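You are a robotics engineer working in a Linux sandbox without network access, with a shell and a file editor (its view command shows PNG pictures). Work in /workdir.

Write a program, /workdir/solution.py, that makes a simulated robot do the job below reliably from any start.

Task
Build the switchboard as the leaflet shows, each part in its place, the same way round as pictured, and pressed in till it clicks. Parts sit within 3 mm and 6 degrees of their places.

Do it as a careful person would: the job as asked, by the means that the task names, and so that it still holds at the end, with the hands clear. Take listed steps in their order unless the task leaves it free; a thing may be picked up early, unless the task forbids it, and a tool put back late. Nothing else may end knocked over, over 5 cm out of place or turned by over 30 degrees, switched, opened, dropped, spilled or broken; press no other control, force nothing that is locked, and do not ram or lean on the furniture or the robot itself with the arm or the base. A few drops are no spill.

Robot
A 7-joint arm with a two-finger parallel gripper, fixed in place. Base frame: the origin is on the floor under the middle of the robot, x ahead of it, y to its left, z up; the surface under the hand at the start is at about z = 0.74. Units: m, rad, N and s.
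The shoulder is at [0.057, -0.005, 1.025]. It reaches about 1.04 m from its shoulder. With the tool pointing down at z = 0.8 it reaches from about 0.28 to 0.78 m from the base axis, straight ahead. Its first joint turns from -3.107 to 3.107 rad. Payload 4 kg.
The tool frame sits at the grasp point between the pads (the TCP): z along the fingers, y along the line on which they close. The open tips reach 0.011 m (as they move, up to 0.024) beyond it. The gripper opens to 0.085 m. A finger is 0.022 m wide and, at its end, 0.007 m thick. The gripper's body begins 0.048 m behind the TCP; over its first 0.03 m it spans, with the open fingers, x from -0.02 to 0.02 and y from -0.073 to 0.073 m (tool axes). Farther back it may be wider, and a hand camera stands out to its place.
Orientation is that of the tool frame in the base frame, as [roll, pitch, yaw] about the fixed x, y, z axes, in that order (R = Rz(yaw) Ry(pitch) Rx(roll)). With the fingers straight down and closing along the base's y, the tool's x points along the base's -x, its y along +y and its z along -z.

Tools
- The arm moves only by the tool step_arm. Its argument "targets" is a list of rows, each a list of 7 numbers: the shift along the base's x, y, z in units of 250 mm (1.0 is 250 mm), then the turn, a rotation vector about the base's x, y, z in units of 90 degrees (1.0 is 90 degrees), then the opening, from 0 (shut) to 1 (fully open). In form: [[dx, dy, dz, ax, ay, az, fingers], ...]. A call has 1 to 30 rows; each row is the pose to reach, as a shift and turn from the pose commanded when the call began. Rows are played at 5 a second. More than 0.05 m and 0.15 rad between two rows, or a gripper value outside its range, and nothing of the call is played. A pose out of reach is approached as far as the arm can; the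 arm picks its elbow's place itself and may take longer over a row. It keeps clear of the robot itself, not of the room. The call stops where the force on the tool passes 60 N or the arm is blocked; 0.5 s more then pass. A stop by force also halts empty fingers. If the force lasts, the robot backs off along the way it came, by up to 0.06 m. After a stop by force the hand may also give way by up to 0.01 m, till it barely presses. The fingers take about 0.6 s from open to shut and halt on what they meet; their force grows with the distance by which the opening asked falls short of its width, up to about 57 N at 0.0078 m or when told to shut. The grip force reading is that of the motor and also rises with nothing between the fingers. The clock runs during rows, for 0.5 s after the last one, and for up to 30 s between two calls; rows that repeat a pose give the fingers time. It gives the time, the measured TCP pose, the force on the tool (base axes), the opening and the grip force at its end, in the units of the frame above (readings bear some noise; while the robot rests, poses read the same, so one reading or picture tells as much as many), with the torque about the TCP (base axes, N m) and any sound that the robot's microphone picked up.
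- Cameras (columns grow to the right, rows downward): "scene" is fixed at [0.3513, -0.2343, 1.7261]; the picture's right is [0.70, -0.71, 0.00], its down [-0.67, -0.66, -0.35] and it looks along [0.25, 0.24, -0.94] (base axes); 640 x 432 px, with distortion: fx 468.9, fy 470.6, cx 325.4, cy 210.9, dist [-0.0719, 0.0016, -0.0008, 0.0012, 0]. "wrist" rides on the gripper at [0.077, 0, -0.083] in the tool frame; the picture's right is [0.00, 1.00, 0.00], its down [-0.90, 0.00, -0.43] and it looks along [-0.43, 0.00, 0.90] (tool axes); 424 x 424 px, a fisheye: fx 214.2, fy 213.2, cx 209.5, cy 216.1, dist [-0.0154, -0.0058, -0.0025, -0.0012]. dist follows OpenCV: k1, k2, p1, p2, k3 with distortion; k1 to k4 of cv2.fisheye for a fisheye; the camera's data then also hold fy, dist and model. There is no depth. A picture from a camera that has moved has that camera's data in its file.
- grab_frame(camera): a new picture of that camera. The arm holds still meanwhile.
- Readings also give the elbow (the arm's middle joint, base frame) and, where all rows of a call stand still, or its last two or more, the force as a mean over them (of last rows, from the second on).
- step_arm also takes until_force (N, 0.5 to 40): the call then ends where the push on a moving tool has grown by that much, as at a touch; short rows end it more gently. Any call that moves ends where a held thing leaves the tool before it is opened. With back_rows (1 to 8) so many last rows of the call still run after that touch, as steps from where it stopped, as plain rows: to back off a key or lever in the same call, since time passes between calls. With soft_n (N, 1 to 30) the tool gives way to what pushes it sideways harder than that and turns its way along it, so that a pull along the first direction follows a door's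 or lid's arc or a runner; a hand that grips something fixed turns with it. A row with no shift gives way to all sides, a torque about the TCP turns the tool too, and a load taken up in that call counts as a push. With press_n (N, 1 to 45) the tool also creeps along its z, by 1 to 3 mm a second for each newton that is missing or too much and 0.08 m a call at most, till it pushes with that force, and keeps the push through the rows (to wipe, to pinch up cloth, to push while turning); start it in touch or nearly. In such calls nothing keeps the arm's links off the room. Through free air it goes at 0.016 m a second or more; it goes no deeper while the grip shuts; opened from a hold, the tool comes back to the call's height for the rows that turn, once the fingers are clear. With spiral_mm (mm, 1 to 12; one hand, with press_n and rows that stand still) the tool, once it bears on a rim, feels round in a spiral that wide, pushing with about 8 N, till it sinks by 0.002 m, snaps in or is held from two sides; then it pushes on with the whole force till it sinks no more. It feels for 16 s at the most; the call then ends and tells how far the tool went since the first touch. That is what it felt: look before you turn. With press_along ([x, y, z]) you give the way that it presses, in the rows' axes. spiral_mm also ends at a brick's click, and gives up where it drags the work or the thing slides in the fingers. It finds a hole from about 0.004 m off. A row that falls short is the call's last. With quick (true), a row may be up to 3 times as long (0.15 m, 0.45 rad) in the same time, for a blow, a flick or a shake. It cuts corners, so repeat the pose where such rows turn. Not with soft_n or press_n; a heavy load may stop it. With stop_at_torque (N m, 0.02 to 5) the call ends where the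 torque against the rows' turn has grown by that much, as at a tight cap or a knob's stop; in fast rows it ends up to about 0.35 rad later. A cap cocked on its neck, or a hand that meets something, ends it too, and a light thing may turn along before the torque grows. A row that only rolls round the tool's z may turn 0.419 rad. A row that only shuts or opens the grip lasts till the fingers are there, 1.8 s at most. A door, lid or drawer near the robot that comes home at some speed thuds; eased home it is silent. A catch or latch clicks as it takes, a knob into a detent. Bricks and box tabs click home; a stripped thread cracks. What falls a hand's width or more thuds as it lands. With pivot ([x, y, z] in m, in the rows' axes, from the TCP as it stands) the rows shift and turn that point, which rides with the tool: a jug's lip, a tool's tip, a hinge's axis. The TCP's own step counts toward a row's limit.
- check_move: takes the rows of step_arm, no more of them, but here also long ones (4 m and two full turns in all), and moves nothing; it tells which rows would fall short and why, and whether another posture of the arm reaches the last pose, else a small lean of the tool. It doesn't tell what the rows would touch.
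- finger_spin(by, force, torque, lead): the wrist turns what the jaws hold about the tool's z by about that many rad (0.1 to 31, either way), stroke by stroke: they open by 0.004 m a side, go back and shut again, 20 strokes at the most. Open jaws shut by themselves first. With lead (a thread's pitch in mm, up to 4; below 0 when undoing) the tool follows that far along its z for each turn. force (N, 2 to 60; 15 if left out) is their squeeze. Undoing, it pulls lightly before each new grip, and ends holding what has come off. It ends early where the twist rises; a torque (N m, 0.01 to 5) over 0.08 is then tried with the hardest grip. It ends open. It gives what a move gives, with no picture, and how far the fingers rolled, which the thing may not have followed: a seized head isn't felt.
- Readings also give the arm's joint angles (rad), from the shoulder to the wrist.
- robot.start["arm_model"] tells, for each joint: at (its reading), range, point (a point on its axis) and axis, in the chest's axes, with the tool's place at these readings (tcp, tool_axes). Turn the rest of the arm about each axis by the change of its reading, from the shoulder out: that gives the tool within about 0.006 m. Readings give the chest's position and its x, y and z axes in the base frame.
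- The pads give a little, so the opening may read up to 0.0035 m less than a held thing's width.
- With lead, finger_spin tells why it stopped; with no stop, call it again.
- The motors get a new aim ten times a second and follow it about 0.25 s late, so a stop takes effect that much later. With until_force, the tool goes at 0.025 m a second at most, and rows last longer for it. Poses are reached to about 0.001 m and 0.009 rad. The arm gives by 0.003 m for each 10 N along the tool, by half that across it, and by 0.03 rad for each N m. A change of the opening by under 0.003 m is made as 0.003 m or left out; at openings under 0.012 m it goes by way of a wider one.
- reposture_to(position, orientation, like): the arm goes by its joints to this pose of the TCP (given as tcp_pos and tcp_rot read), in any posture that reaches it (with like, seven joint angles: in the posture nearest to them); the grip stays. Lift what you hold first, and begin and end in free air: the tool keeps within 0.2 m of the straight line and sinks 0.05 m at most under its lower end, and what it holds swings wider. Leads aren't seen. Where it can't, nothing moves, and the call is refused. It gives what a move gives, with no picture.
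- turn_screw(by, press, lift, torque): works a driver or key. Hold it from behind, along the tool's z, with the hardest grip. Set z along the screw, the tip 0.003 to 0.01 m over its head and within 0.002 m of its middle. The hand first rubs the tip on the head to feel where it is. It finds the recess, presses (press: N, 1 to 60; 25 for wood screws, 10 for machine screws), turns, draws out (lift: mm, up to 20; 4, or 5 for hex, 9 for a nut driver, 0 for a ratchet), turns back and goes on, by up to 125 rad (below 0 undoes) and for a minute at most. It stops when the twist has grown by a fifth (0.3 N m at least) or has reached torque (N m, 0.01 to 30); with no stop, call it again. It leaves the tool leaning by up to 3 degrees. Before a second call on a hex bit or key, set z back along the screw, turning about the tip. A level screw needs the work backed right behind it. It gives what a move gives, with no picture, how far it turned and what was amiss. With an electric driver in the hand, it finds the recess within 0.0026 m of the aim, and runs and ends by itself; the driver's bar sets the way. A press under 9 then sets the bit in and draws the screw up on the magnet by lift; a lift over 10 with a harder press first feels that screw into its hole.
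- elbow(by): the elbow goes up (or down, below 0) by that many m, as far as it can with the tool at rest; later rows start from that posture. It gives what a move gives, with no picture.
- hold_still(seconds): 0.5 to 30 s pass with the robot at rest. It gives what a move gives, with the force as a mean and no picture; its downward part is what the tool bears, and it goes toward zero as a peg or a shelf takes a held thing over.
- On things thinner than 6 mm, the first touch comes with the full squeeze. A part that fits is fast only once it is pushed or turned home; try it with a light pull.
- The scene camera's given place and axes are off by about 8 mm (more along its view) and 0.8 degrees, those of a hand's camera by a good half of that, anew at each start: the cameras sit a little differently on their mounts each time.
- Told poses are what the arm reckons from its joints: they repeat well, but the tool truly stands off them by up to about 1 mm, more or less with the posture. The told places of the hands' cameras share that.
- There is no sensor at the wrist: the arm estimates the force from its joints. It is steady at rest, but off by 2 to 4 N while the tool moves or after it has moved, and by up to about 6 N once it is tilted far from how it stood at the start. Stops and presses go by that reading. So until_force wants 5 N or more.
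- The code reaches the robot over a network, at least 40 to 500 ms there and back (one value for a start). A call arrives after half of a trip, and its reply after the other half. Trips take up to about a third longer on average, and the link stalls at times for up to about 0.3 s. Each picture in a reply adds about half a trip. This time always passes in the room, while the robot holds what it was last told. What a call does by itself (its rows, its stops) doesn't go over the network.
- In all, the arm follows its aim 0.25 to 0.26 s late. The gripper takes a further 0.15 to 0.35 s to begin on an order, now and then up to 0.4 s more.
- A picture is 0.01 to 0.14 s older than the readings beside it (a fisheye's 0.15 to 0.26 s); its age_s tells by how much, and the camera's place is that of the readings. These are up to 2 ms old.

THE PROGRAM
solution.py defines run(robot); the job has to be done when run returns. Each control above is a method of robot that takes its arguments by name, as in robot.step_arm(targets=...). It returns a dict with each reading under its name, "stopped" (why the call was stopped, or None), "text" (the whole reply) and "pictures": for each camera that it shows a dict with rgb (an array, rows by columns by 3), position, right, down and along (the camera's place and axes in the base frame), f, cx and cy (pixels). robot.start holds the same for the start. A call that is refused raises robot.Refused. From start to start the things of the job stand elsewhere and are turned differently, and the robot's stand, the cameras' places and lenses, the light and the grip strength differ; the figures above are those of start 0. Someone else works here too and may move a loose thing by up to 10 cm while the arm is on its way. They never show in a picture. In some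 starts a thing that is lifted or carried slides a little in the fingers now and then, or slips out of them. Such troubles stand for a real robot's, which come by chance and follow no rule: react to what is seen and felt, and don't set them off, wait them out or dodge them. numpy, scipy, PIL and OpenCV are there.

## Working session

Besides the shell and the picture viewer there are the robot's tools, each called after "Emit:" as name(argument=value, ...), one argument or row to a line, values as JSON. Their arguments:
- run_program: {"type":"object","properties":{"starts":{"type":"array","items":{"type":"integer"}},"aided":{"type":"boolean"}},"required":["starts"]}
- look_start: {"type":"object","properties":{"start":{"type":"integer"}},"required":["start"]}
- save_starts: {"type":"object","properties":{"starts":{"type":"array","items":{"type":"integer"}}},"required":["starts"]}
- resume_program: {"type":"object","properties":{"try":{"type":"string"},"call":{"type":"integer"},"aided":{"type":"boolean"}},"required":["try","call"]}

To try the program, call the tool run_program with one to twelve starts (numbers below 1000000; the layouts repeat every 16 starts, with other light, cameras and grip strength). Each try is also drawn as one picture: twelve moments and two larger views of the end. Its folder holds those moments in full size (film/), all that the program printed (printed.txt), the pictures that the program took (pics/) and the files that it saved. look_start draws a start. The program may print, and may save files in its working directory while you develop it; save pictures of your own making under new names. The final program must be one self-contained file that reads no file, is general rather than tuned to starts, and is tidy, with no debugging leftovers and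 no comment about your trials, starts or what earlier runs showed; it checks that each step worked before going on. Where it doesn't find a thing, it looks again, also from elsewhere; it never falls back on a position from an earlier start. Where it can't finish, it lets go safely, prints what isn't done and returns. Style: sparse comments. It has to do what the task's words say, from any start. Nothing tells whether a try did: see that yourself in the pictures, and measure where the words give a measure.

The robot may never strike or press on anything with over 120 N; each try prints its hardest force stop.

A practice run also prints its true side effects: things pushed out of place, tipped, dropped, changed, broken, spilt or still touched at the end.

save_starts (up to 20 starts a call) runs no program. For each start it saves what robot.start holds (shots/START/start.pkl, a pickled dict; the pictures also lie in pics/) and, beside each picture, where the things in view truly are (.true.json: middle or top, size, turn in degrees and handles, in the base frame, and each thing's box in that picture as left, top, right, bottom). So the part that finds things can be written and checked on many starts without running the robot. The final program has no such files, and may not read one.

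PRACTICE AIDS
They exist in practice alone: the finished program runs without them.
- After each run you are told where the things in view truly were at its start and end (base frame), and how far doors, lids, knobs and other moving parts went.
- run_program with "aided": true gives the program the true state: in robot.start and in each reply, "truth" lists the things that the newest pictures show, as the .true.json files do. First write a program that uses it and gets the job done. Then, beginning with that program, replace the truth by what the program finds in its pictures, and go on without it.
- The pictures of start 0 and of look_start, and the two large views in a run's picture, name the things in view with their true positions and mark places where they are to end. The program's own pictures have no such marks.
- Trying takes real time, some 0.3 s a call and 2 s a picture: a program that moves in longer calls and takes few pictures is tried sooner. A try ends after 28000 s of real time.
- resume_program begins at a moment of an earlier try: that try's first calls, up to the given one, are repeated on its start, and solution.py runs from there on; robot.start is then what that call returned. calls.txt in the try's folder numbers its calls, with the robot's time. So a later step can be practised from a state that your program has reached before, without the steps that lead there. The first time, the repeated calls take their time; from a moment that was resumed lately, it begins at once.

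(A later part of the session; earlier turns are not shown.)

```bash
cd /workdir; cat src/i_job.py
```

```text
# ---------------------------------------------------------------- the job

# The leaflet's steps in their order, with each part's place in the frame of the box.
STEPS = [('frame', (0, 0, 37)),
         *[('switch', (column, ROW, 25)) for column in COLUMNS],
         ('dimmer', (WIDE_COLUMN, ROW, 25)),
         ('bell push', (COLUMNS[2], -ROW, 25)), ('fuse', (COLUMNS[1], -ROW, 25)), ('lamp', (COLUMNS[0], -ROW, 25)),
         ('socket', (WIDE_COLUMN, -ROW, 25)), ('switch', (COLUMNS[3], -ROW, 25)),
         ('cover', (0, 0, 45)),
         ('knob', (WIDE_COLUMN, ROW, 57))]
# Heights over its place: where a part is looked at, where it first meets the board, and where it is well entered.
DESCENTS = {'frame': (30, 8, 4), 'cover': (35, 15, 10.5), 'knob': (30, 10, 5.5)}
MODULE_DESCENT = 47, 20, 9.5
HOME = pose((450, 30, 1020), tool_axes(180))


class Lost(Trouble):
    """A part is not where it was last seen."""


def lies_in(thing, seat):
    """Whether a part has entered its place the right way round."""
    seat = nearest_pose(thing.kind, seat, thing.frame)
    shift = thing.frame[:3, 3] - seat[:3, 3]
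    return np.hypot(*shift[:2]) < 4 and shift[2] < DESCENTS.get(thing.kind, MODULE_DESCENT)[2] and gap(thing.frame, seat)[1] < 12


class Job:
    def __init__(self, robot):
        self.robot, self.arm = robot, Arm(robot)
        self.pilot = Pilot(self.arm)
        self.planner = Planner(self.pilot)
        self.mount = Mount(robot.start['pictures']['wrist'], self.arm.tcp)
        self.room = None
        self.board, self.loose, self.missed = [], [], []
        self.held = self.in_hand = None
        self.surveys = self.done = self.presses = 0

    def others(self, thing=None):
        return [other for other in self.board + self.loose if other is not thing]

    def obstacles(self, target=None):
        return Obstacles(self.room, self.others(target), target if target is not self.held else None)

    def seat(self):
        return self.board[0].frame @ pose(STEPS[self.done][1])

    def look(self):
        reply = self.robot.grab_frame(camera='wrist')
        self.arm.listen(reply)
        return View(reply['pictures']['wrist'], self.arm.width, self.mount)

    def tour(self, stations):
        """Pictures from those of the camera's places, yaws and tilts that the arm gets to."""
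        views, obstacles = [], self.obstacles()
        for place, yaw, tilt in stations:
            axes = tool_axes(yaw, tilt)
            goal = pose(place - axes @ self.mount.told[:3, 3], axes)
            lowest = apply(goal, np.vstack(hand_points(round(FULL_OPENING))))[:, 2].min()
            with suppress(Trouble):
                self.pilot.travel(shifted(goal, Z * max(TABLE + TALLEST + 12 - lowest, 0)), obstacles)
                if self.arm.opening < FULL_OPENING:
                    self.arm.fingers(FULL_OPENING)
                views.append(self.look())
        return views

    def view_table(self):
        """Two rows of pictures along the table, each time from other places."""
        change = (0, 1, -1)[self.surveys % 3]
        self.surveys += 1
        ys = np.linspace(self.room.right + 150, 400 + 30 * change, 5)
        places = [(min(730, np.sqrt(800 ** 2 - y * y)) - 30 * abs(change), y) for y in ys]
        places += [(480 + 40 * change, y) for y in np.linspace(ys[-1], ys[0], 4)]
        return self.tour([(np.array([x, y, TABLE + 310 - 20 * abs(change)]), 180 + heading((700, y)) + 30 * change, -10)
                          for x, y in places])

    def view_box(self):
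        rim = spot(self.pilot.box, [0, 0, 45])
        return self.tour([(rim - 220 * tool_axes(yaw, tilt) @ turn(Y, -37) @ Z, yaw, tilt)
                          for yaw, tilt in ((90, 20), (130, -25), (180, -20), (230, 10), (280, -20), (310, 20))])

    def prepare(self):
        """Maps the room, and finds the box, the camera's true place and the parts."""
        self.arm.reposture(HOME, self.arm.kinematics.solve(HOME[None], 0.0)[0][0])
        views = [self.look()]
        self.room = Room(views)
        for _ in range(3):
            views = views[:1] + self.view_table()
            self.room = Room(views)
            boxes = discover(['box'], views, [], self.room, np.zeros_like(self.room.heights), self.room.open)
            if boxes:
                break
        else:
            raise Trouble('the box was not found')
        box = Thing('box', pose((*boxes[0].frame[:2, 3], TABLE), turn(Z, heading(boxes[0].frame[:, 0]))))
        self.pilot.box = box.frame
        close = self.view_box()
        views += close
        self.mount.calibrate(box, close + views[:1])
        for view in views:
            view.mount(self.mount)
        face_gland(box, views)
        self.pilot.box, self.board, self.room = box.frame, [box], Room(views)
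        self.take_stock(views)

    def take_stock(self, views):
        """Finds the parts that are not yet built in, and measures what else is on the table."""
        def lacking(kind):
            return sum(thing.kind == kind for thing in self.loose) < wanted.count(kind)

        room, wanted = self.room, [kind for kind, _ in STEPS[self.done:]]
        hints = self.loose + [Thing(wanted[0], shifted(self.seat(), Z * height)) for height in (1, 7)]
        self.loose = []
        for kind in filter(lacking, PLATES):
            self.loose += discover([kind], views, self.others(), room, surface(self.board) + 8, room.open, hints)[:1]
        floor = surface(self.others())
        area = (room.low | (floor > 0)) & (GROUND[..., 1] < 520)
        for _ in range(2):
            kinds = list(filter(lacking, SMALL))
            for thing in discover(kinds, views, self.others(), room, floor, area, hints) if kinds else ():
                if lacking(thing.kind):
                    come_to_rest(thing)
                    self.loose.append(thing)
        room.measure(views, self.others())

    def search(self):
        views = self.view_table() + self.view_box()
        if len(views) > 5:
            self.take_stock(views)

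    def locate(self, thing):
        """Takes a close look at a loose part and corrects its pose."""
        view, others = self.look(), self.others(thing)
        view.explain(others)
        near = [other for other in others if np.linalg.norm(other.middle - thing.middle) < 150]
        place, frame, match = thing.middle, thing.frame, thing.match
        if refit(thing, view, near) and max(match, thing.match) > 0.52:
            return
        if match > 0.65 and any(np.linalg.norm(place - other) < 6 for other in self.missed):
            # It was found here again after such a look, so it is only hard to see from this side.
            thing.frame, thing.match = frame, match
            return
        self.missed.append(place)
        self.loose.remove(thing)
        raise Lost(f'the {thing.kind} is no longer there')

    def reach(self, thing, grip):
        """Brings the fingers to a part; False if a closer look calls for another plan."""
        arm = self.arm
        if abs(arm.opening - grip.opening) > 1:
            arm.fingers(grip.opening)
        planned = thing.frame @ grip.tool
        try:
            self.pilot.travel(backed_off(planned), self.obstacles(thing), then=[planned])
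        except NoWay:
            self.planner.failed.append(planned)
            return False
        self.locate(thing)
        grasp = thing.frame @ grip.tool
        distance, angle = gap(grasp, planned)
        if distance > 12 or angle > 15:
            return False
        if distance > 2 and np.isinf(self.planner.costs([grip], thing.frame, self.obstacles(thing))[0]):
            return False
        arm.play([backed_off(grasp, share) for share in (0.9, 0.6)])
        if grip.width and arm.feel(grasp) and gap(grasp, arm.tcp)[0] > 3:
            self.planner.failed.append(grasp)
            self.withdraw()
            raise Lost(f'something is in the way to the {thing.kind}')
        return True

    def withdraw(self):
        self.arm.play([backed_off(self.arm.aim, share) for share in (0.3, 0.6, 1)])

    def pick(self, thing, grip):
        """Grips a part and lifts it; False if a closer look calls for another plan."""
        arm = self.arm
        if not self.reach(thing, grip):
            return False
        frame, grasp = thing.frame, thing.frame @ grip.tool
        try:
            self.locate(thing)
            distance, angle = gap(thing.frame @ grip.tool, grasp)
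            if distance > 7 or angle > 12:
                return False
            thing.frame = frame
            arm.fingers(0)
            if not (0.6 * grip.width if grip.skew else grip.width - 4.5) < arm.width < grip.width + 3:
                arm.fingers(grip.opening)
                self.planner.failed.append(grasp)
                raise Lost(f'the grip on the {thing.kind} failed')
            self.in_hand = inverse(arm.tcp) @ thing.frame
            self.in_hand[1, 3] = inverse(grip.tool)[1, 3]
            self.held, arm.holding = thing, True
            return True
        finally:
            self.withdraw()

    def carry(self, goal, then):
        load = apply(self.in_hand, self.held.model.points[::3])
        self.pilot.travel(goal, self.obstacles(self.held), load, [then])

    def lay(self, rest, opening):
        """Puts the held part down at a resting pose."""
        arm, goal = self.arm, rest @ inverse(self.in_hand)
        self.carry(backed_off(goal), goal)
        arm.play([backed_off(goal, 0.6)])
        if arm.feel(shifted(goal, -Z)) and arm.tcp[2, 3] > goal[2, 3] + 12:
            self.room.avoid(spot(rest, self.held.model.middle))
            self.withdraw()
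            raise Trouble('something is in the way on the table')
        thing = self.let_go(opening)
        if abs(thing.frame[2, 2] - rest[2, 2]) > 0.5:
            thing.lead = 0.0
        thing.frame = rest
        self.withdraw()

    def let_go(self, opening):
        thing, self.held = self.held, None
        self.arm.fingers(opening)
        return thing

    def drag(self, thing, grip, goal):
        """Slides a part over the table under the shut fingers."""
        arm, shift = self.arm, goal[:3, 3] - thing.frame[:3, 3]
        if not self.reach(thing, grip):
            return
        try:
            arm.feel(shifted(thing.frame @ grip.tool, -2 * Z), 5)
            arm.push(8, line(arm.aim, shifted(arm.aim, shift), 6))
            self.planner.failed.append(thing.frame @ grip.tool)
            thing.frame = shifted(thing.frame, shift)
        finally:
            self.withdraw()

    def aim(self, seat):
        """From a picture of the held part: its pose in its place, and the tool's pose that puts it there."""
        arm, thing, view = self.arm, self.held, self.look()
        thing.frame = arm.tcp @ self.in_hand
        view.explain(self.others(thing))
        if not refit_held(thing, view, arm.tcp):
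            raise Trouble(f'the {thing.kind} does not sit well in the fingers')
        self.in_hand = inverse(arm.tcp) @ thing.frame
        seat = nearest_pose(thing.kind, seat, thing.frame)
        return seat, seat @ inverse(self.in_hand)

    def insert(self, seat, grip):
        """Lowers the held part into its place and lets it go."""
        arm, kind = self.arm, self.held.kind
        hover, entry, entered = DESCENTS.get(kind, MODULE_DESCENT)
        goal = seat @ inverse(self.in_hand)
        for attempt in range(5):
            self.carry(shifted(goal, Z * hover), goal)
            seen, goal = self.aim(seat)
            distance, angle = gap(shifted(goal, Z * hover), arm.tcp)
            if abs(goal[:3, 1] @ seat[:3, 0]) > 0.5 and kind != 'knob' or goal[2, 2] > -0.9:
                break
            if distance > 10 or angle > 8:
                continue
            arm.play([shifted(goal, Z * height) for height in (hover - 5, (hover + entry) / 2, entry + 5, entry + 5)])
            if arm.feel(goal) and arm.tcp[2, 3] > goal[2, 3] + entered / 2:
                arm.push(18 + 3 * attempt, **{'spiral_mm': 4} if attempt > 1 and kind != 'cover' else {'soft_n': 1})
            height = arm.tcp[2, 3] - goal[2, 3]
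            arm.ease()
            if height <= entered or arm.clicks:
                self.let_go(min(grip.opening, grip.width + 6.5)).frame = seen
                arm.play([shifted(arm.aim, Z * height) for height in (12, 30)])
                return
            arm.play([shifted(arm.aim, Z * height) for height in (5, 25)])
            if kind == 'dimmer' and attempt > 0:
                # Its cap is square but its body is not.
                self.in_hand, self.held.lead = self.in_hand @ pose(axes=turn(Z, 90)), 0.04
                break
        raise Trouble(f'the {kind} does not go in')

    def press(self, thing):
        """Presses on the middle of a part, ever harder; tells whether it has clicked and gone down."""
        arm = self.arm
        top = 33.6 if thing.kind in ('switch', 'bell push') else thing.model.high[2]
        yaw = heading(thing.frame[:, 0]) if thing.kind != 'knob' else yaw_and_lean(arm.aim)[0]
        yaw += 180 * (abs(wrap(yaw_and_lean(arm.aim)[0] - yaw)) > 90)
        goal = pose(spot(thing.frame, [0, 0, top + tip(0)]), tool_axes(yaw))
        arm.fingers(0)
        self.pilot.travel(shifted(goal, Z * 30), self.obstacles(), then=[goal])
        try:
            arm.play([shifted(goal, Z * 16)])
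            arm.feel(shifted(goal, -Z))
            for force in 17, 21, 25, 29, 33, 37, 41, 45, None:
                if force:
                    arm.push(force, [arm.aim] * 8, soft_n=1)
                else:
                    arm.send([shifted(arm.aim, -Z * depth) for depth in (2, 4, 6, 6)])
                if arm.clicks and arm.tcp[2, 3] < goal[2, 3] + 2.5:
                    return True
            return False
        finally:
            arm.ease()
            arm.play([shifted(goal, Z * height) for height in (10, 40)])

    def fasten(self):
        """Presses the board home again if a catch was heard to let go."""
        plate = [thing for thing in self.board if thing.kind in PLATES][-1]
        for thing in plate, *self.board[:0:-1], plate:
            if self.arm.catches < self.done:
                print(f'a catch let go: pressing the {thing.kind} again')
                self.arm.clicks = 0
                with suppress(Trouble):
                    self.press(thing)
        if self.arm.catches < self.done:
            print('a catch may still be open')
        self.arm.catches = self.done

    def choose(self, kind, seat):
        """The part to move next and the plan for it; this may be a part that is in the way."""
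        parts = sorted((thing for thing in self.loose if thing.kind == kind),
                       key=lambda thing: (thing.match < 0.55, thing.top < TABLE + 46, np.hypot(*thing.middle[:2])))
        if not parts:
            raise Lost(f'no {kind} was found')
        for thing in parts:
            if plan := self.planner.plan(thing, seat, self.obstacles(thing)):
                return thing, *plan
        for other in sorted(self.loose, key=lambda other: np.linalg.norm(other.middle - parts[0].middle))[1:4]:
            if other.kind in SMALL and (plan := self.planner.fetch(other, self.obstacles(other))):
                return other, *plan
        raise Lost(f'the {kind} is out of reach')

    def advance(self, kind, seat):
        """Makes one move towards having a part of this kind in its place; tells whether it is there."""
        thing = next((thing for thing in self.loose if thing.kind == kind and lies_in(thing, seat)), None)
        if self.presses > 2 or not (thing or self.arm.clicks):
            self.presses = self.arm.clicks = 0
            thing, grip, goal, final = self.choose(kind, seat)
            if not grip.width:
                self.drag(thing, grip, goal)
                return False
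            if not self.pick(thing, grip):
                return False
            if not final:
                self.lay(goal, grip.opening)
                return False
            self.insert(goal, grip)
        placed = Thing(kind, nearest_pose(kind, seat, thing.frame) if thing else seat)
        self.presses += 1
        if not self.press(placed):
            raise Lost(f'the {kind} did not click')
        self.loose = [other for other in self.loose if other is not thing and not overlaps(other, placed)]
        self.board.append(placed)
        return True

    def put_down(self):
        """Frees the hand of what it holds, on a clear spot of the table."""
        if self.held is not None and self.arm.holding:
            axes = (self.arm.tcp @ self.in_hand)[:3, :3]
            for rest in self.planner.resting_poses(self.held.kind, [axes], self.obstacles(self.held)):
                try:
                    return self.lay(rest, min(self.arm.width + 12, FULL_OPENING))
                except Trouble as trouble:
                    print('could not put it down there:', trouble)
                    if not self.arm.holding:
                        break
        with suppress(Trouble):
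            if self.arm.holding:
                self.arm.feel(shifted(self.arm.aim, Z * (TABLE + 30 - self.arm.aim[2, 3])))
        if self.held is not None:
            self.let_go(self.arm.width + 7)

    def build(self):
        for kind, _ in STEPS:
            self.presses = self.arm.clicks = 0
            self.missed.clear()
            for _ in range(30):
                try:
                    if self.advance(kind, self.seat()):
                        break
                except (Trouble, ValueError) as trouble:
                    print('trying again:', trouble)
                    self.put_down()
                    self.search()
            else:
                raise Trouble(f'the {kind} could not be built in')
            print(f'{kind}: clicked in')
            self.done += 1
            self.fasten()


def run(robot):
    job = Job(robot)
    try:
        job.prepare()
        job.build()
    except Trouble as trouble:
        print('stopped:', trouble)
    if job.done < len(STEPS):
        print('not done:', ', '.join(kind for kind, _ in STEPS[job.done:]))
    if job.board:
        with suppress(Trouble):
            job.pilot.travel(HOME, job.obstacles())
```

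```bash
cd /workdir; cat src/a_geometry.py src/b_arm.py src/c_models.py
```

```text
"""Builds the switchboard from what the hand camera sees.

Lengths are in mm and poses are 4x4 matrices in the base frame. A part's own frame has its
z up and its y pointing away from the robot when it sits as the leaflet shows it.
"""
from contextlib import suppress
from functools import cache
from itertools import chain, product

import cv2
import numpy as np
from scipy import ndimage
from scipy.spatial.transform import Rotation

X, Y, Z = np.eye(3)
DOWN = np.diag([-1.0, 1.0, -1.0])
TABLE = 740.0


class Trouble(Exception):
    """A step went wrong and has to be tried anew."""


class NoWay(Trouble):
    """No free way leads to a pose."""


def turn(axis, degrees=1.0):
    return Rotation.from_rotvec(np.radians(np.multiply(axis, degrees))).as_matrix()


def turn_of(matrix):
    return np.degrees(Rotation.from_matrix(matrix).as_rotvec())


def pose(place=(0, 0, 0), axes=None):
    result = np.eye(4)
    result[:3, 3] = place
    if axes is not None:
        result[:3, :3] = axes
    return result


def inverse(frame):
    return np.linalg.inv(frame)


def shifted(frame, shift):
    return pose(shift) @ frame


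def apply(frame, points):
    return np.asarray(points) @ np.swapaxes(frame[..., :3, :3], -1, -2) + frame[..., None, :3, 3]


def spot(frame, point):
    return frame[:3, :3] @ point + frame[:3, 3]


def gap(first, second):
    """Distance and angle between two poses."""
    return (np.linalg.norm(first[:3, 3] - second[:3, 3]),
            np.linalg.norm(turn_of(first[:3, :3] @ second[:3, :3].T)))


def wrap(degrees):
    return (degrees + 180) % 360 - 180


def heading(vector):
    return np.degrees(np.arctan2(vector[1], vector[0]))


def tool_axes(yaw, tilt=0.0):
    """The camera looks towards yaw; a tilt below zero puts it on top of the hand."""
    return turn(Z, yaw) @ turn(Y, -tilt) @ DOWN


def yaw_and_lean(frame):
    axis = np.cross(-Z, frame[:3, 2])
    lean = axis * np.degrees(np.arctan2(np.linalg.norm(axis), -frame[2, 2])) / max(np.linalg.norm(axis), 1e-9)
    yaw = heading(-turn(-lean) @ frame[:3, 0])
    return yaw, turn(Z, -yaw) @ lean


def line(start, end, step=40.0, spin=None, swing=7.0):
    """Poses from start to end; spin is the change of yaw if it is not the shortest."""
    (yaw, lean), (last_yaw, last_lean) = yaw_and_lean(start), yaw_and_lean(end)
    spin = wrap(last_yaw - yaw) if spin is None else spin
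    shift = end[:3, 3] - start[:3, 3]
    angle = np.hypot(spin, np.linalg.norm(last_lean - lean))
    count = int(np.ceil(max(np.linalg.norm(shift) / step, angle / swing, 1e-3)))
    return [pose(start[:3, 3] + shift * s, turn(Z, yaw + spin * s) @ turn(lean + (last_lean - lean) * s) @ DOWN)
            for s in np.arange(1, count + 1) / count]


def grid(*axes):
    return np.stack(np.meshgrid(*axes, indexing='ij'), -1)


def corners(low, high):
    return np.array(list(product(*zip(low, high))), float)


def disc(radius):
    return cv2.getStructuringElement(cv2.MORPH_ELLIPSE, (2 * radius + 1,) * 2)


# ---------------------------------------------------------------- the arm

FULL_OPENING = 85.0
WRIST_LENGTH = 309.5
GIVE = 0.55  # mm for each newton of a press


def tip(opening):
    """How far the fingertips reach beyond the TCP."""
    return np.sqrt(57.15 ** 2 - (opening / 2 - 5.3) ** 2) - 32.6


def finger_boxes(opening):
    """Pads, their backs, knuckles and links as (low, high) in the tool frame."""
    side, end = opening / 2, tip(opening)
    boxes = [((-11, side, end - 38), (11, side + 7.5, end)),
             ((-11, side, end - 38), (11, side + 13, end - 18)),
             ((-20, side - 2, end - 56), (20, side + 31, end - 37)),
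             ((-14, 0, -92), (14, min(side + 44, 73), end - 46))]
    return [np.sort(np.array(box) * [1, s, 1], axis=0) for box in boxes for s in (1, -1)]


def box_skin(low, high, step):
    points = grid(*[np.linspace(a, b, int(np.ceil((b - a) / step)) + 1) for a, b in zip(low, high)]).reshape(-1, 3)
    return points[((points == low) | (points == high)).any(1)]


@cache
def hand_points(opening):
    """Points on the pads, and points on the rest of the hand up to the wrist."""
    boxes = finger_boxes(opening)
    pads = np.vstack([box_skin(*box, 7.5) for box in boxes[:4]])
    boxes = boxes[4:] + [((-58, -18, -112), (-34, 18, -79)), ((40, -46, -160), (72, 46, -128)),
                         ((60, -14, -114), (100, 14, -78))]
    angle, z = grid(np.radians(np.arange(0, 360, 22.5)), np.arange(-79, -330, -20)).reshape(-1, 2).T
    radius = np.where(z > -125, 38, 46)
    tube = np.c_[radius * np.cos(angle), radius * np.sin(angle), z]
    return np.float32(pads), np.float32(np.vstack([box_skin(*box, 15) for box in boxes] + [tube]))


class Kinematics:
    def __init__(self, start):
        model = start['arm_model']
        chest = pose(np.array(start['chest position']) * 1e3, np.array(start['chest axes']).T)
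        self.at = np.array(model['at'])
        self.limit = np.array(model['range'])
        self.points = apply(chest, np.array(model['point']) * 1e3)
        axes = np.array(model['axis']) @ chest[:3, :3].T
        self.axes = axes / np.linalg.norm(axes, axis=1, keepdims=True)
        self.cross = np.cross(np.eye(3)[None], self.axes[:, None])
        self.tcp = chest @ pose(np.array(model['tcp']) * 1e3, np.array(model['tool_axes']).T)

    def forward(self, joints):
        """Tool poses, joint places and joint axes for rows of joint angles."""
        angle = (joints - self.at)[..., None, None]
        steps = np.tile(np.eye(4), (len(joints), 7, 1, 1))
        steps[..., :3, :3] += np.sin(angle) * self.cross + (1 - np.cos(angle)) * (self.cross @ self.cross)
        steps[..., :3, 3] = self.points - np.einsum('njab,jb->nja', steps[..., :3, :3], self.points)
        for j in range(1, 7):
            steps[:, j] = steps[:, j - 1] @ steps[:, j]
        points = np.einsum('njab,jb->nja', steps[..., :3, :3], self.points) + steps[..., :3, 3]
        return steps[:, 6] @ self.tcp, points, np.einsum('njab,jb->nja', steps[..., :3, :3], self.axes)

    def allowed(self, joints):
        inside = (joints > self.limit[:, 0] + 0.08) & (joints < self.limit[:, 1] - 0.08)
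        return inside.all(-1) & (joints[..., 3] > 0.3) & (np.abs(joints[..., 5]) > 0.15)

    def solve(self, poses, swivel):
        """Elbow-up joint angles with the third joint given, and which of them are usable."""
        wrist = poses[:, :3, 3] - WRIST_LENGTH * poses[:, :3, 2]
        joints = np.tile([0, 0.6, swivel, 1.3, 0, 0, 0.0], (len(poses), 1))
        joints[:, 0] = np.arctan2(wrist[:, 1], wrist[:, 0] - self.points[0, 0]) + 0.5 * swivel
        free = [0, 1, 3]
        for _ in range(14):
            _, points, axes = self.forward(joints)
            slope = np.cross(axes[:, free], points[:, 5:6] - points[:, free])
            step = np.linalg.solve(slope @ slope.swapaxes(1, 2) + 30 * np.eye(3), slope @ (wrist - points[:, 5])[..., None])
            joints[:, free] += np.clip(step[..., 0], -0.4, 0.4)
            joints[:, 3] = np.clip(joints[:, 3], 0.2, 2.6)
        tool, points, axes = self.forward(joints)
        basis = np.stack([np.cross(axes[:, 5], axes[:, 4]), axes[:, 5], axes[:, 4]], 1)
        rest = basis @ poses[:, :3, :3] @ tool[:, :3, :3].swapaxes(1, 2) @ basis.swapaxes(1, 2)
        joints[:, 4] = np.arctan2(rest[:, 1, 2], rest[:, 0, 2])
        joints[:, 5] = np.arccos(np.clip(rest[:, 2, 2], -1, 1))
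        joints[:, 6] = np.arctan2(rest[:, 2, 1], -rest[:, 2, 0])
        return joints, self.allowed(joints) & (np.linalg.norm(wrist - points[:, 5], axis=1) < 2)

    def follow(self, joints, poses):
        """The postures that the arm will take along these poses, or None if it can't."""
        postures, grace = [], 4 * (joints[3] < 0.45 or not self.allowed(joints))
        for goal in poses:
            for _ in range(3):
                tool, points, axes = (a[0] for a in self.forward(joints[None]))
                error = np.r_[(goal[:3, 3] - tool[:3, 3]) * 1e-3, np.radians(turn_of(goal[:3, :3] @ tool[:3, :3].T))]
                slope = np.c_[np.cross(axes, tool[:3, 3] - points) * 1e-3, axes]
                joints = joints + slope @ np.linalg.solve(slope.T @ slope + 1e-5 * np.eye(6), error)
            if np.abs(error).max() > 0.003 or len(postures) >= grace and not self.allowed(joints):
                return None
            postures.append(joints)
        return np.array(postures)


class Arm:
    def __init__(self, robot):
        self.robot = robot
        self.kinematics = Kinematics(robot.start)
        self.opening = FULL_OPENING
        self.holding = False
        self.clicks = self.catches = 0
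        self.read(robot.start)
        self.aim = self.tcp

    def read(self, reply):
        self.tcp = pose(np.array(reply['tcp_pos']) * 1e3, Rotation.from_euler('xyz', reply['tcp_rot']).as_matrix())
        self.joints = np.array(reply['joint angles'])
        self.force = np.array(reply['wrist_force'])
        self.width = reply['grip_width'] * 1e3
        self.stopped = reply.get('stopped') or ''
        self.listen(reply)
        if self.stopped:
            self.aim = self.tcp
        if self.holding and ('left the tool' in self.stopped or self.width < 8):
            self.holding = False
            raise Trouble('the part left the fingers')

    def listen(self, reply):
        """Counts the clicks, and the catches that have taken and not let go again."""
        heard = ' '.join(row for row in reply.get('text', '').splitlines() if row.startswith('heard'))
        clicks = heard.count('snap') + heard.count('click')
        self.clicks += clicks
        self.catches += clicks - heard.count('pop')

    def send(self, poses, **options):
        rows = [[*(p[:3, 3] - self.aim[:3, 3]) / 250, *turn_of(p[:3, :3] @ self.aim[:3, :3].T) / 90,
                 min(self.opening / 85.5, 1.0)] for p in poses]
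        try:
            reply = self.robot.step_arm(targets=np.round(rows, 6).tolist(), **options)
        except self.robot.Refused as refusal:
            raise Trouble(refusal) from refusal
        self.aim = poses[-1]
        self.read(reply)

    def play(self, poses):
        """Moves through free air."""
        rows = [row for a, b in zip([self.aim, *poses], [*poses, poses[-1]]) for row in line(a, b, 45, swing=7.5)]
        for part in np.array_split(np.array(rows), -(-len(rows) // 24)):
            self.send(part)
            if 'left the tool' in self.stopped:
                self.send([self.aim] + line(self.aim, part[-1])[:29])
            if self.stopped:
                raise Trouble(self.stopped)
        distance, angle = gap(self.aim, self.tcp)
        share = 1.0 if distance > 1.6 or angle > 1.0 else 0.3
        self.aim = pose(self.aim[:3, 3] + share * (self.tcp[:3, 3] - self.aim[:3, 3]),
                        turn(share * turn_of(self.tcp[:3, :3] @ self.aim[:3, :3].T)) @ self.aim[:3, :3])

    def move(self, goal, step=40.0):
        for _ in range(3):
            self.play(line(self.aim, goal, step))
            distance, angle = gap(goal, self.tcp)
            if distance < 1.6 and angle < 1.0:
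                return
        raise Trouble('the arm does not get to its pose')

    def feel(self, goal, force=7.0):
        """Moves slowly and tells whether it touched something on the way."""
        self.send(line(self.aim, goal), until_force=force)
        return bool(self.stopped)

    def fingers(self, opening):
        self.opening, self.holding = opening, False
        self.send([self.aim] * 2)

    def push(self, force, poses=None, **options):
        """Presses down, at the spot or along the poses."""
        self.send(poses or [self.aim] * 7, press_n=force, press_along=[0, 0, -1], **options)
        self.aim = pose((*self.aim[:2, 3], self.tcp[2, 3] - GIVE * force), self.aim[:3, :3])

    def ease(self):
        """Stops pressing."""
        self.send(line(self.aim, pose((*self.aim[:2, 3], self.tcp[2, 3]), self.aim[:3, :3]), 8))

    def reposture(self, goal, joints):
        with suppress(self.robot.Refused):
            reply = self.robot.reposture_to(position=(goal[:3, 3] * 1e-3).tolist(), like=joints.tolist(),
                                            orientation=Rotation.from_matrix(goal[:3, :3]).as_euler('xyz').tolist())
            self.aim = goal
            self.read(reply)
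        if self.stopped or gap(goal, self.tcp)[0] > 5:
            self.aim = self.tcp
            raise Trouble('the arm did not change its posture')


# ---------------------------------------------------------------- the parts

# Brightness, coolness and tint against the table's wood: of faces turned up, of the others, and their spread.
PAINTS = {
    'wood': ((0.02, 0.03, 0.02), (-0.25, -0.07, -0.03), (0.13, 0.1, 0.035)),
    'birch': ((0.35, 0.08, -0.14), (0.3, 0.0, -0.18), (0.13, 0.1, 0.035)),
    'any': ((0.4, 0.45, -0.02), (-0.3, 0.4, 0.0), (0.5, 0.35, 0.15)),
    'white': ((0.98, 0.55, -0.03), (0.38, 0.47, -0.01), (0.17, 0.06, 0.03)),
    'grey': ((0.51, 0.6, -0.01), (0.08, 0.54, 0.0), (0.15, 0.06, 0.03)),
    'body': ((0.06, 0.6, 0.0), (-0.5, 0.45, 0.02), (0.15, 0.09, 0.035)),
    'black': ((-0.32, 0.55, -0.02), (-0.78, 0.36, 0.01), (0.16, 0.11, 0.04)),
    'blue': ((0.25, 1.45, 0.11), (-0.24, 1.3, 0.2), (0.17, 0.28, 0.08)),
    'red': ((0.03, -0.56, 0.9), (-0.5, -0.65, 0.68), (0.17, 0.22, 0.2)),
    'orange': ((0.0, -0.7, 0.62), (-0.45, -0.85, 0.5), (0.22, 0.22, 0.15)),
    'clay': ((0.14, -0.62, 0.08), (-0.2, -0.7, 0.1), (0.2, 0.15, 0.08)),
    'gold': ((0.52, -0.16, -0.36), (-0.08, -0.24, -0.35), (0.18, 0.11, 0.08)),
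    'brass': ((0.3, -0.27, -0.5), (-0.45, -0.27, -0.35), (0.2, 0.14, 0.11)),
    'rim': ((-0.28, 0.12, -0.16), (-0.7, 0.18, -0.01), (0.14, 0.2, 0.09)),
    'slate': ((0.32, 0.64, -0.01), (-0.42, 0.52, 0.01), (0.17, 0.06, 0.03)),
    'cream': ((0.73, 0.43, -0.09), (0.26, 0.34, -0.12), (0.22, 0.05, 0.03)),
}
GLARES = {'red': (0.7, 0.25, 0.3), 'orange': (0.8, 0.22, 0.28), 'blue': (0.72, 0.9, 0.03)}
PAINT = {name: index for index, name in enumerate(PAINTS)}
DIRECTIONS = np.array([turn(Z, 137.5 * i) @ turn(Y, np.degrees(np.arccos(1 - (i + 0.5) / 60))) @ Z
                       for i in range(120)])


class Solid:
    """A convex prism of one paint."""

    def __init__(self, outline, bottom, top, paint, frame=np.eye(4)):
        self.paint = PAINT[paint]
        self.lower = apply(frame, np.c_[outline, np.full(len(outline), bottom)])
        self.up = frame[:3, 2]
        self.upper = self.lower + self.up * (top - bottom)
        self.thin = top - bottom < 0.5
        sides = np.cross(np.roll(self.lower, -1, 0) - self.lower, self.up)
        self.normals = np.vstack([sides / np.linalg.norm(sides, axis=1, keepdims=True), self.up, -self.up])
        self.offsets = (self.normals * np.vstack([self.lower, self.upper[0], self.lower[0]])).sum(1)

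    def faces(self):
        """Quadrilaterals that cover the surface, each with its normal."""
        count = len(self.lower)
        for i in range(count // 2 - 1):
            ring = [i, i + 1, count - 2 - i, count - 1 - i]
            yield self.upper[ring], self.up
            if not self.thin:
                yield self.lower[ring], -self.up
        for i in range(0 if self.thin else count):
            yield np.vstack([self.lower[[i - 1, i]], self.upper[[i, i - 1]]]), self.normals[(i - 1) % count]

    def edges(self):
        """Edges, each with the normals of its two faces."""
        count = len(self.lower)
        for i in range(count):
            side = self.normals[(i - 1) % count]
            yield self.upper[i - 1], self.upper[i], side, self.up
            if not self.thin:
                yield self.lower[i - 1], self.lower[i], side, -self.up
                yield self.lower[i], self.upper[i], side, self.normals[i]


def block(width, length, bottom, top, paint, at=(0, 0), frame=np.eye(4)):
    outline = np.array([[-1, -1], [1, -1], [1, 1], [-1, 1]]) * [width / 2, length / 2] + at
    return Solid(outline, bottom, top, paint, frame)


def peg(diameter, bottom, top, paint, at=(0, 0), frame=np.eye(4)):
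    angles = np.linspace(0, 2 * np.pi, 20 if diameter > 10 else 8, endpoint=False)
    radius = diameter / 2 / np.sqrt(np.cos(angles[1] / 2))
    return Solid(np.c_[np.cos(angles), np.sin(angles)] * radius + at, bottom, top, paint, frame)


def shares(length, step):
    count = max(1, round(length / step))
    return (np.arange(count) + 0.5) / count


class Model:
    """Samples of the surface and the edges of a set of solids."""

    def __init__(self, solids, step):
        self.solids = solids
        self.planes = np.vstack([s.normals for s in solids])
        self.offsets = np.concatenate([s.offsets for s in solids])
        self.starts = np.cumsum([0] + [len(s.offsets) for s in solids[:-1]])
        self.vertices = np.vstack([np.vstack([s.lower, s.upper]) for s in solids])
        self.low, self.high = self.vertices.min(0), self.vertices.max(0)
        self.middle = (self.low + self.high) / 2
        self.sample_surface(step)
        self.sample_edges(step * 0.4)
        faces = [(np.linspace(quad, np.roll(quad, -1, 0), 6, endpoint=False, axis=1).reshape(-1, 3), normal, solid.paint)
                 for solid in solids for quad, normal in solid.faces()]
        self.outlines, self.face_normals, self.face_paints = map(np.array, zip(*faces))

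    def sample_surface(self, step):
        rows = []
        for solid in self.solids:
            for (a, b, c, d), normal in solid.faces():
                s, t = grid(shares(np.linalg.norm(b - a), step), shares(np.linalg.norm(d - a), step)).reshape(-1, 2, 1).swapaxes(0, 1)
                points = (a + (b - a) * s) * (1 - t) + (d + (c - d) * s) * t
                area = np.linalg.norm(np.cross(c - a, d - b)) / 2 / len(points)
                rows.append(np.c_[points, np.tile([*normal, area, solid.paint], (len(points), 1))])
        rows = np.vstack(rows).astype(np.float32)
        rows = rows[~self.inside(rows[:, :3] + 0.1 * rows[:, 3:6]).any(1)]
        self.points, self.normals, self.paints = rows[:, :3], rows[:, 3:6], rows[:, 7].astype(np.int32)
        self.depths = (self.points * self.normals).sum(1)
        self.exposed = rows[:, 6] * np.array([~self.hides(self.points, eye) | (self.normals @ eye < self.depths)
                                              for eye in self.middle + 250 * DIRECTIONS])

    def sample_edges(self, step):
        rows = []
        paints = np.array([s.paint for s in self.solids])
        for solid in self.solids:
            for a, b, first, second in solid.edges():
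                length = np.linalg.norm(b - a)
                points = a + (b - a) * shares(length, step)[:, None]
                probes = [self.inside(points + 0.1 * way) for way in (first - second, second - first, first + second)]
                seam = (np.any(probes, 0) & (paints == solid.paint)).any(1) | (probes[0].any(1) & probes[1].any(1))
                rows.append(np.c_[points, np.tile([*(b - a) / length, *first, *second], (len(points), 1))][~seam])
        self.edges = np.vstack(rows).reshape(-1, 4, 3)

    def inside(self, points):
        return np.maximum.reduceat(points @ self.planes.T - self.offsets, self.starts, 1) < 0

    def hides(self, points, eye):
        """Which points the solids hide from the eye."""
        slope = (eye - points) @ self.planes.T
        reach = (self.offsets - 0.1 - points @ self.planes.T) / np.where(slope == 0, 1e-9, slope)
        enter = np.maximum.reduceat(np.where(slope < 0, reach, 0), self.starts, 1)
        leave = np.minimum.reduceat(np.where(slope >= 0, reach, 1), self.starts, 1)
        return (leave > np.maximum(enter, 0)).any(1)


def module(width, paint, *details):
    return Model([block(width - 3, 37.8, 0, 20, 'body'), block(width, 44.3, 20, 32, paint), *details], 4.0)


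def rocker(paint, mark, length):
    frame = pose((0, 0, 33.6), turn(X, 3.7))
    return block(18, 40, -3, 0, paint, frame=frame), block(14, length, 0, 0.2, mark, (0, 18 - length / 2), frame)


def plate(width, length, paint, columns, inner, outer):
    """A plate with two rows of openings; columns are their limits along x."""
    limits = np.reshape([-width / 2, *columns, width / 2], (-1, 2))
    bars = [block(b - a, outer - inner, 0, 8, paint, ((a + b) / 2, side * (inner + outer) / 2))
            for a, b in limits for side in (1, -1)]
    rims = [block(width, length / 2 - outer, 0, 8, paint, (0, side * (length / 2 + outer) / 2)) for side in (1, -1)]
    return Model([block(width, 2 * inner, 0, 8, paint), *rims, *bars], 6.0)


COLUMNS = -56.25 + 22.5 * np.arange(4)
WIDE_COLUMN, ROW = 45.0, 36.0
MODELS = {
    'box': Model([block(177, 143, 0, 3, 'cream'),
                  *[block(184, 3.5, 0, 45, 'cream', (0, side * 73.25)) for side in (1, -1)],
                  *[block(3.5, 143, 0, 45, 'cream', (side * 90.25, 0)) for side in (1, -1)]], 9.0),
    'gland': Model([peg(19, 75, 95, 'clay', (-45, 21), pose(axes=turn(X, 90)))], 4.0),
    'frame': plate(175, 141, 'slate', [*np.add.outer(COLUMNS, [-9.9, 9.9]).ravel(), 23.85, 66.15], 16.5, 55.5),
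    'cover': plate(184, 150, 'gold', [-68.4, 68.4], 12.9, 59.1),
    'switch': module(21.7, 'white', *rocker('white', 'red', 8)),
    'bell push': module(21.7, 'blue', *rocker('blue', 'white', 9)),
    'lamp': module(21.7, 'red', block(13, 30, 32, 34, 'orange')),
    'fuse': module(21.7, 'black', peg(15, 32, 34, 'grey')),
    'dimmer': module(44.3, 'grey', peg(6, 32, 42, 'grey'),
                     *[peg(3.6, 32, 32.2, 'white', turn(Z, a)[:2, 0] * 17) for a in range(0, 360, 45)]),
    'socket': module(44.3, 'white', peg(8, 32, 32.2, 'black', (0, 11)),
                     *[peg(6, 32, 32.2, 'black', (side * 9, -9)) for side in (1, -1)]),
    'knob': Model([peg(24, 0, 14.6, 'black'), peg(24, 14.6, 14.8, 'rim'), peg(19, 14.8, 15, 'brass')], 3.0),
}
PLATES, WIDE = ('frame', 'cover'), ('dimmer', 'socket')
SMALL = tuple(kind for kind in MODELS if kind not in ('box', 'gland', *PLATES))
SYMMETRY = {'box': 2, 'cover': 2, 'lamp': 2, 'fuse': 2, 'dimmer': 2, 'knob': 12}


def attitudes(kind):
    """The ways in which a part can rest, upright first."""
    if kind == 'knob':
        return [np.eye(3), turn(Y, 90), turn(X, 180)]
    if kind in SMALL:
        return [np.eye(3), turn(Y, 85.7), turn(Y, -85.7), turn(X, 80.8), turn(X, -80.8), turn(X, 180)]
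    return [np.eye(3)]


def resting(kind, axes, place):
    """The pose of a part with these axes whose middle is over the place and whose lowest point is at it."""
    model = MODELS[kind]
    return pose(place - np.r_[(axes @ model.middle)[:2], (model.vertices @ axes[2]).min()], axes)


def nearest_pose(kind, frame, wish, step=None):
    """The frame, turned towards the wish in steps that leave the part the same, or in these."""
    step = 1 if kind == 'knob' else step or 360 / SYMMETRY.get(kind, 1)
    return frame @ pose(axes=turn(Z, step * round(heading((frame[:3, :3].T @ wish[:3, :3])[:, 0]) / step)))


class Thing:
    """A part at a pose, how well that matched the pictures, and its lead over the other ways round."""

    def __init__(self, kind, frame, lead=0.0):
        self.kind, self.model, self.frame = kind, MODELS[kind], frame
        self.match, self.lead = 0.0, lead

    @property
    def middle(self):
        return spot(self.frame, self.model.middle)

    @property
    def top(self):
        return apply(self.frame, self.model.vertices)[:, 2].max()
```

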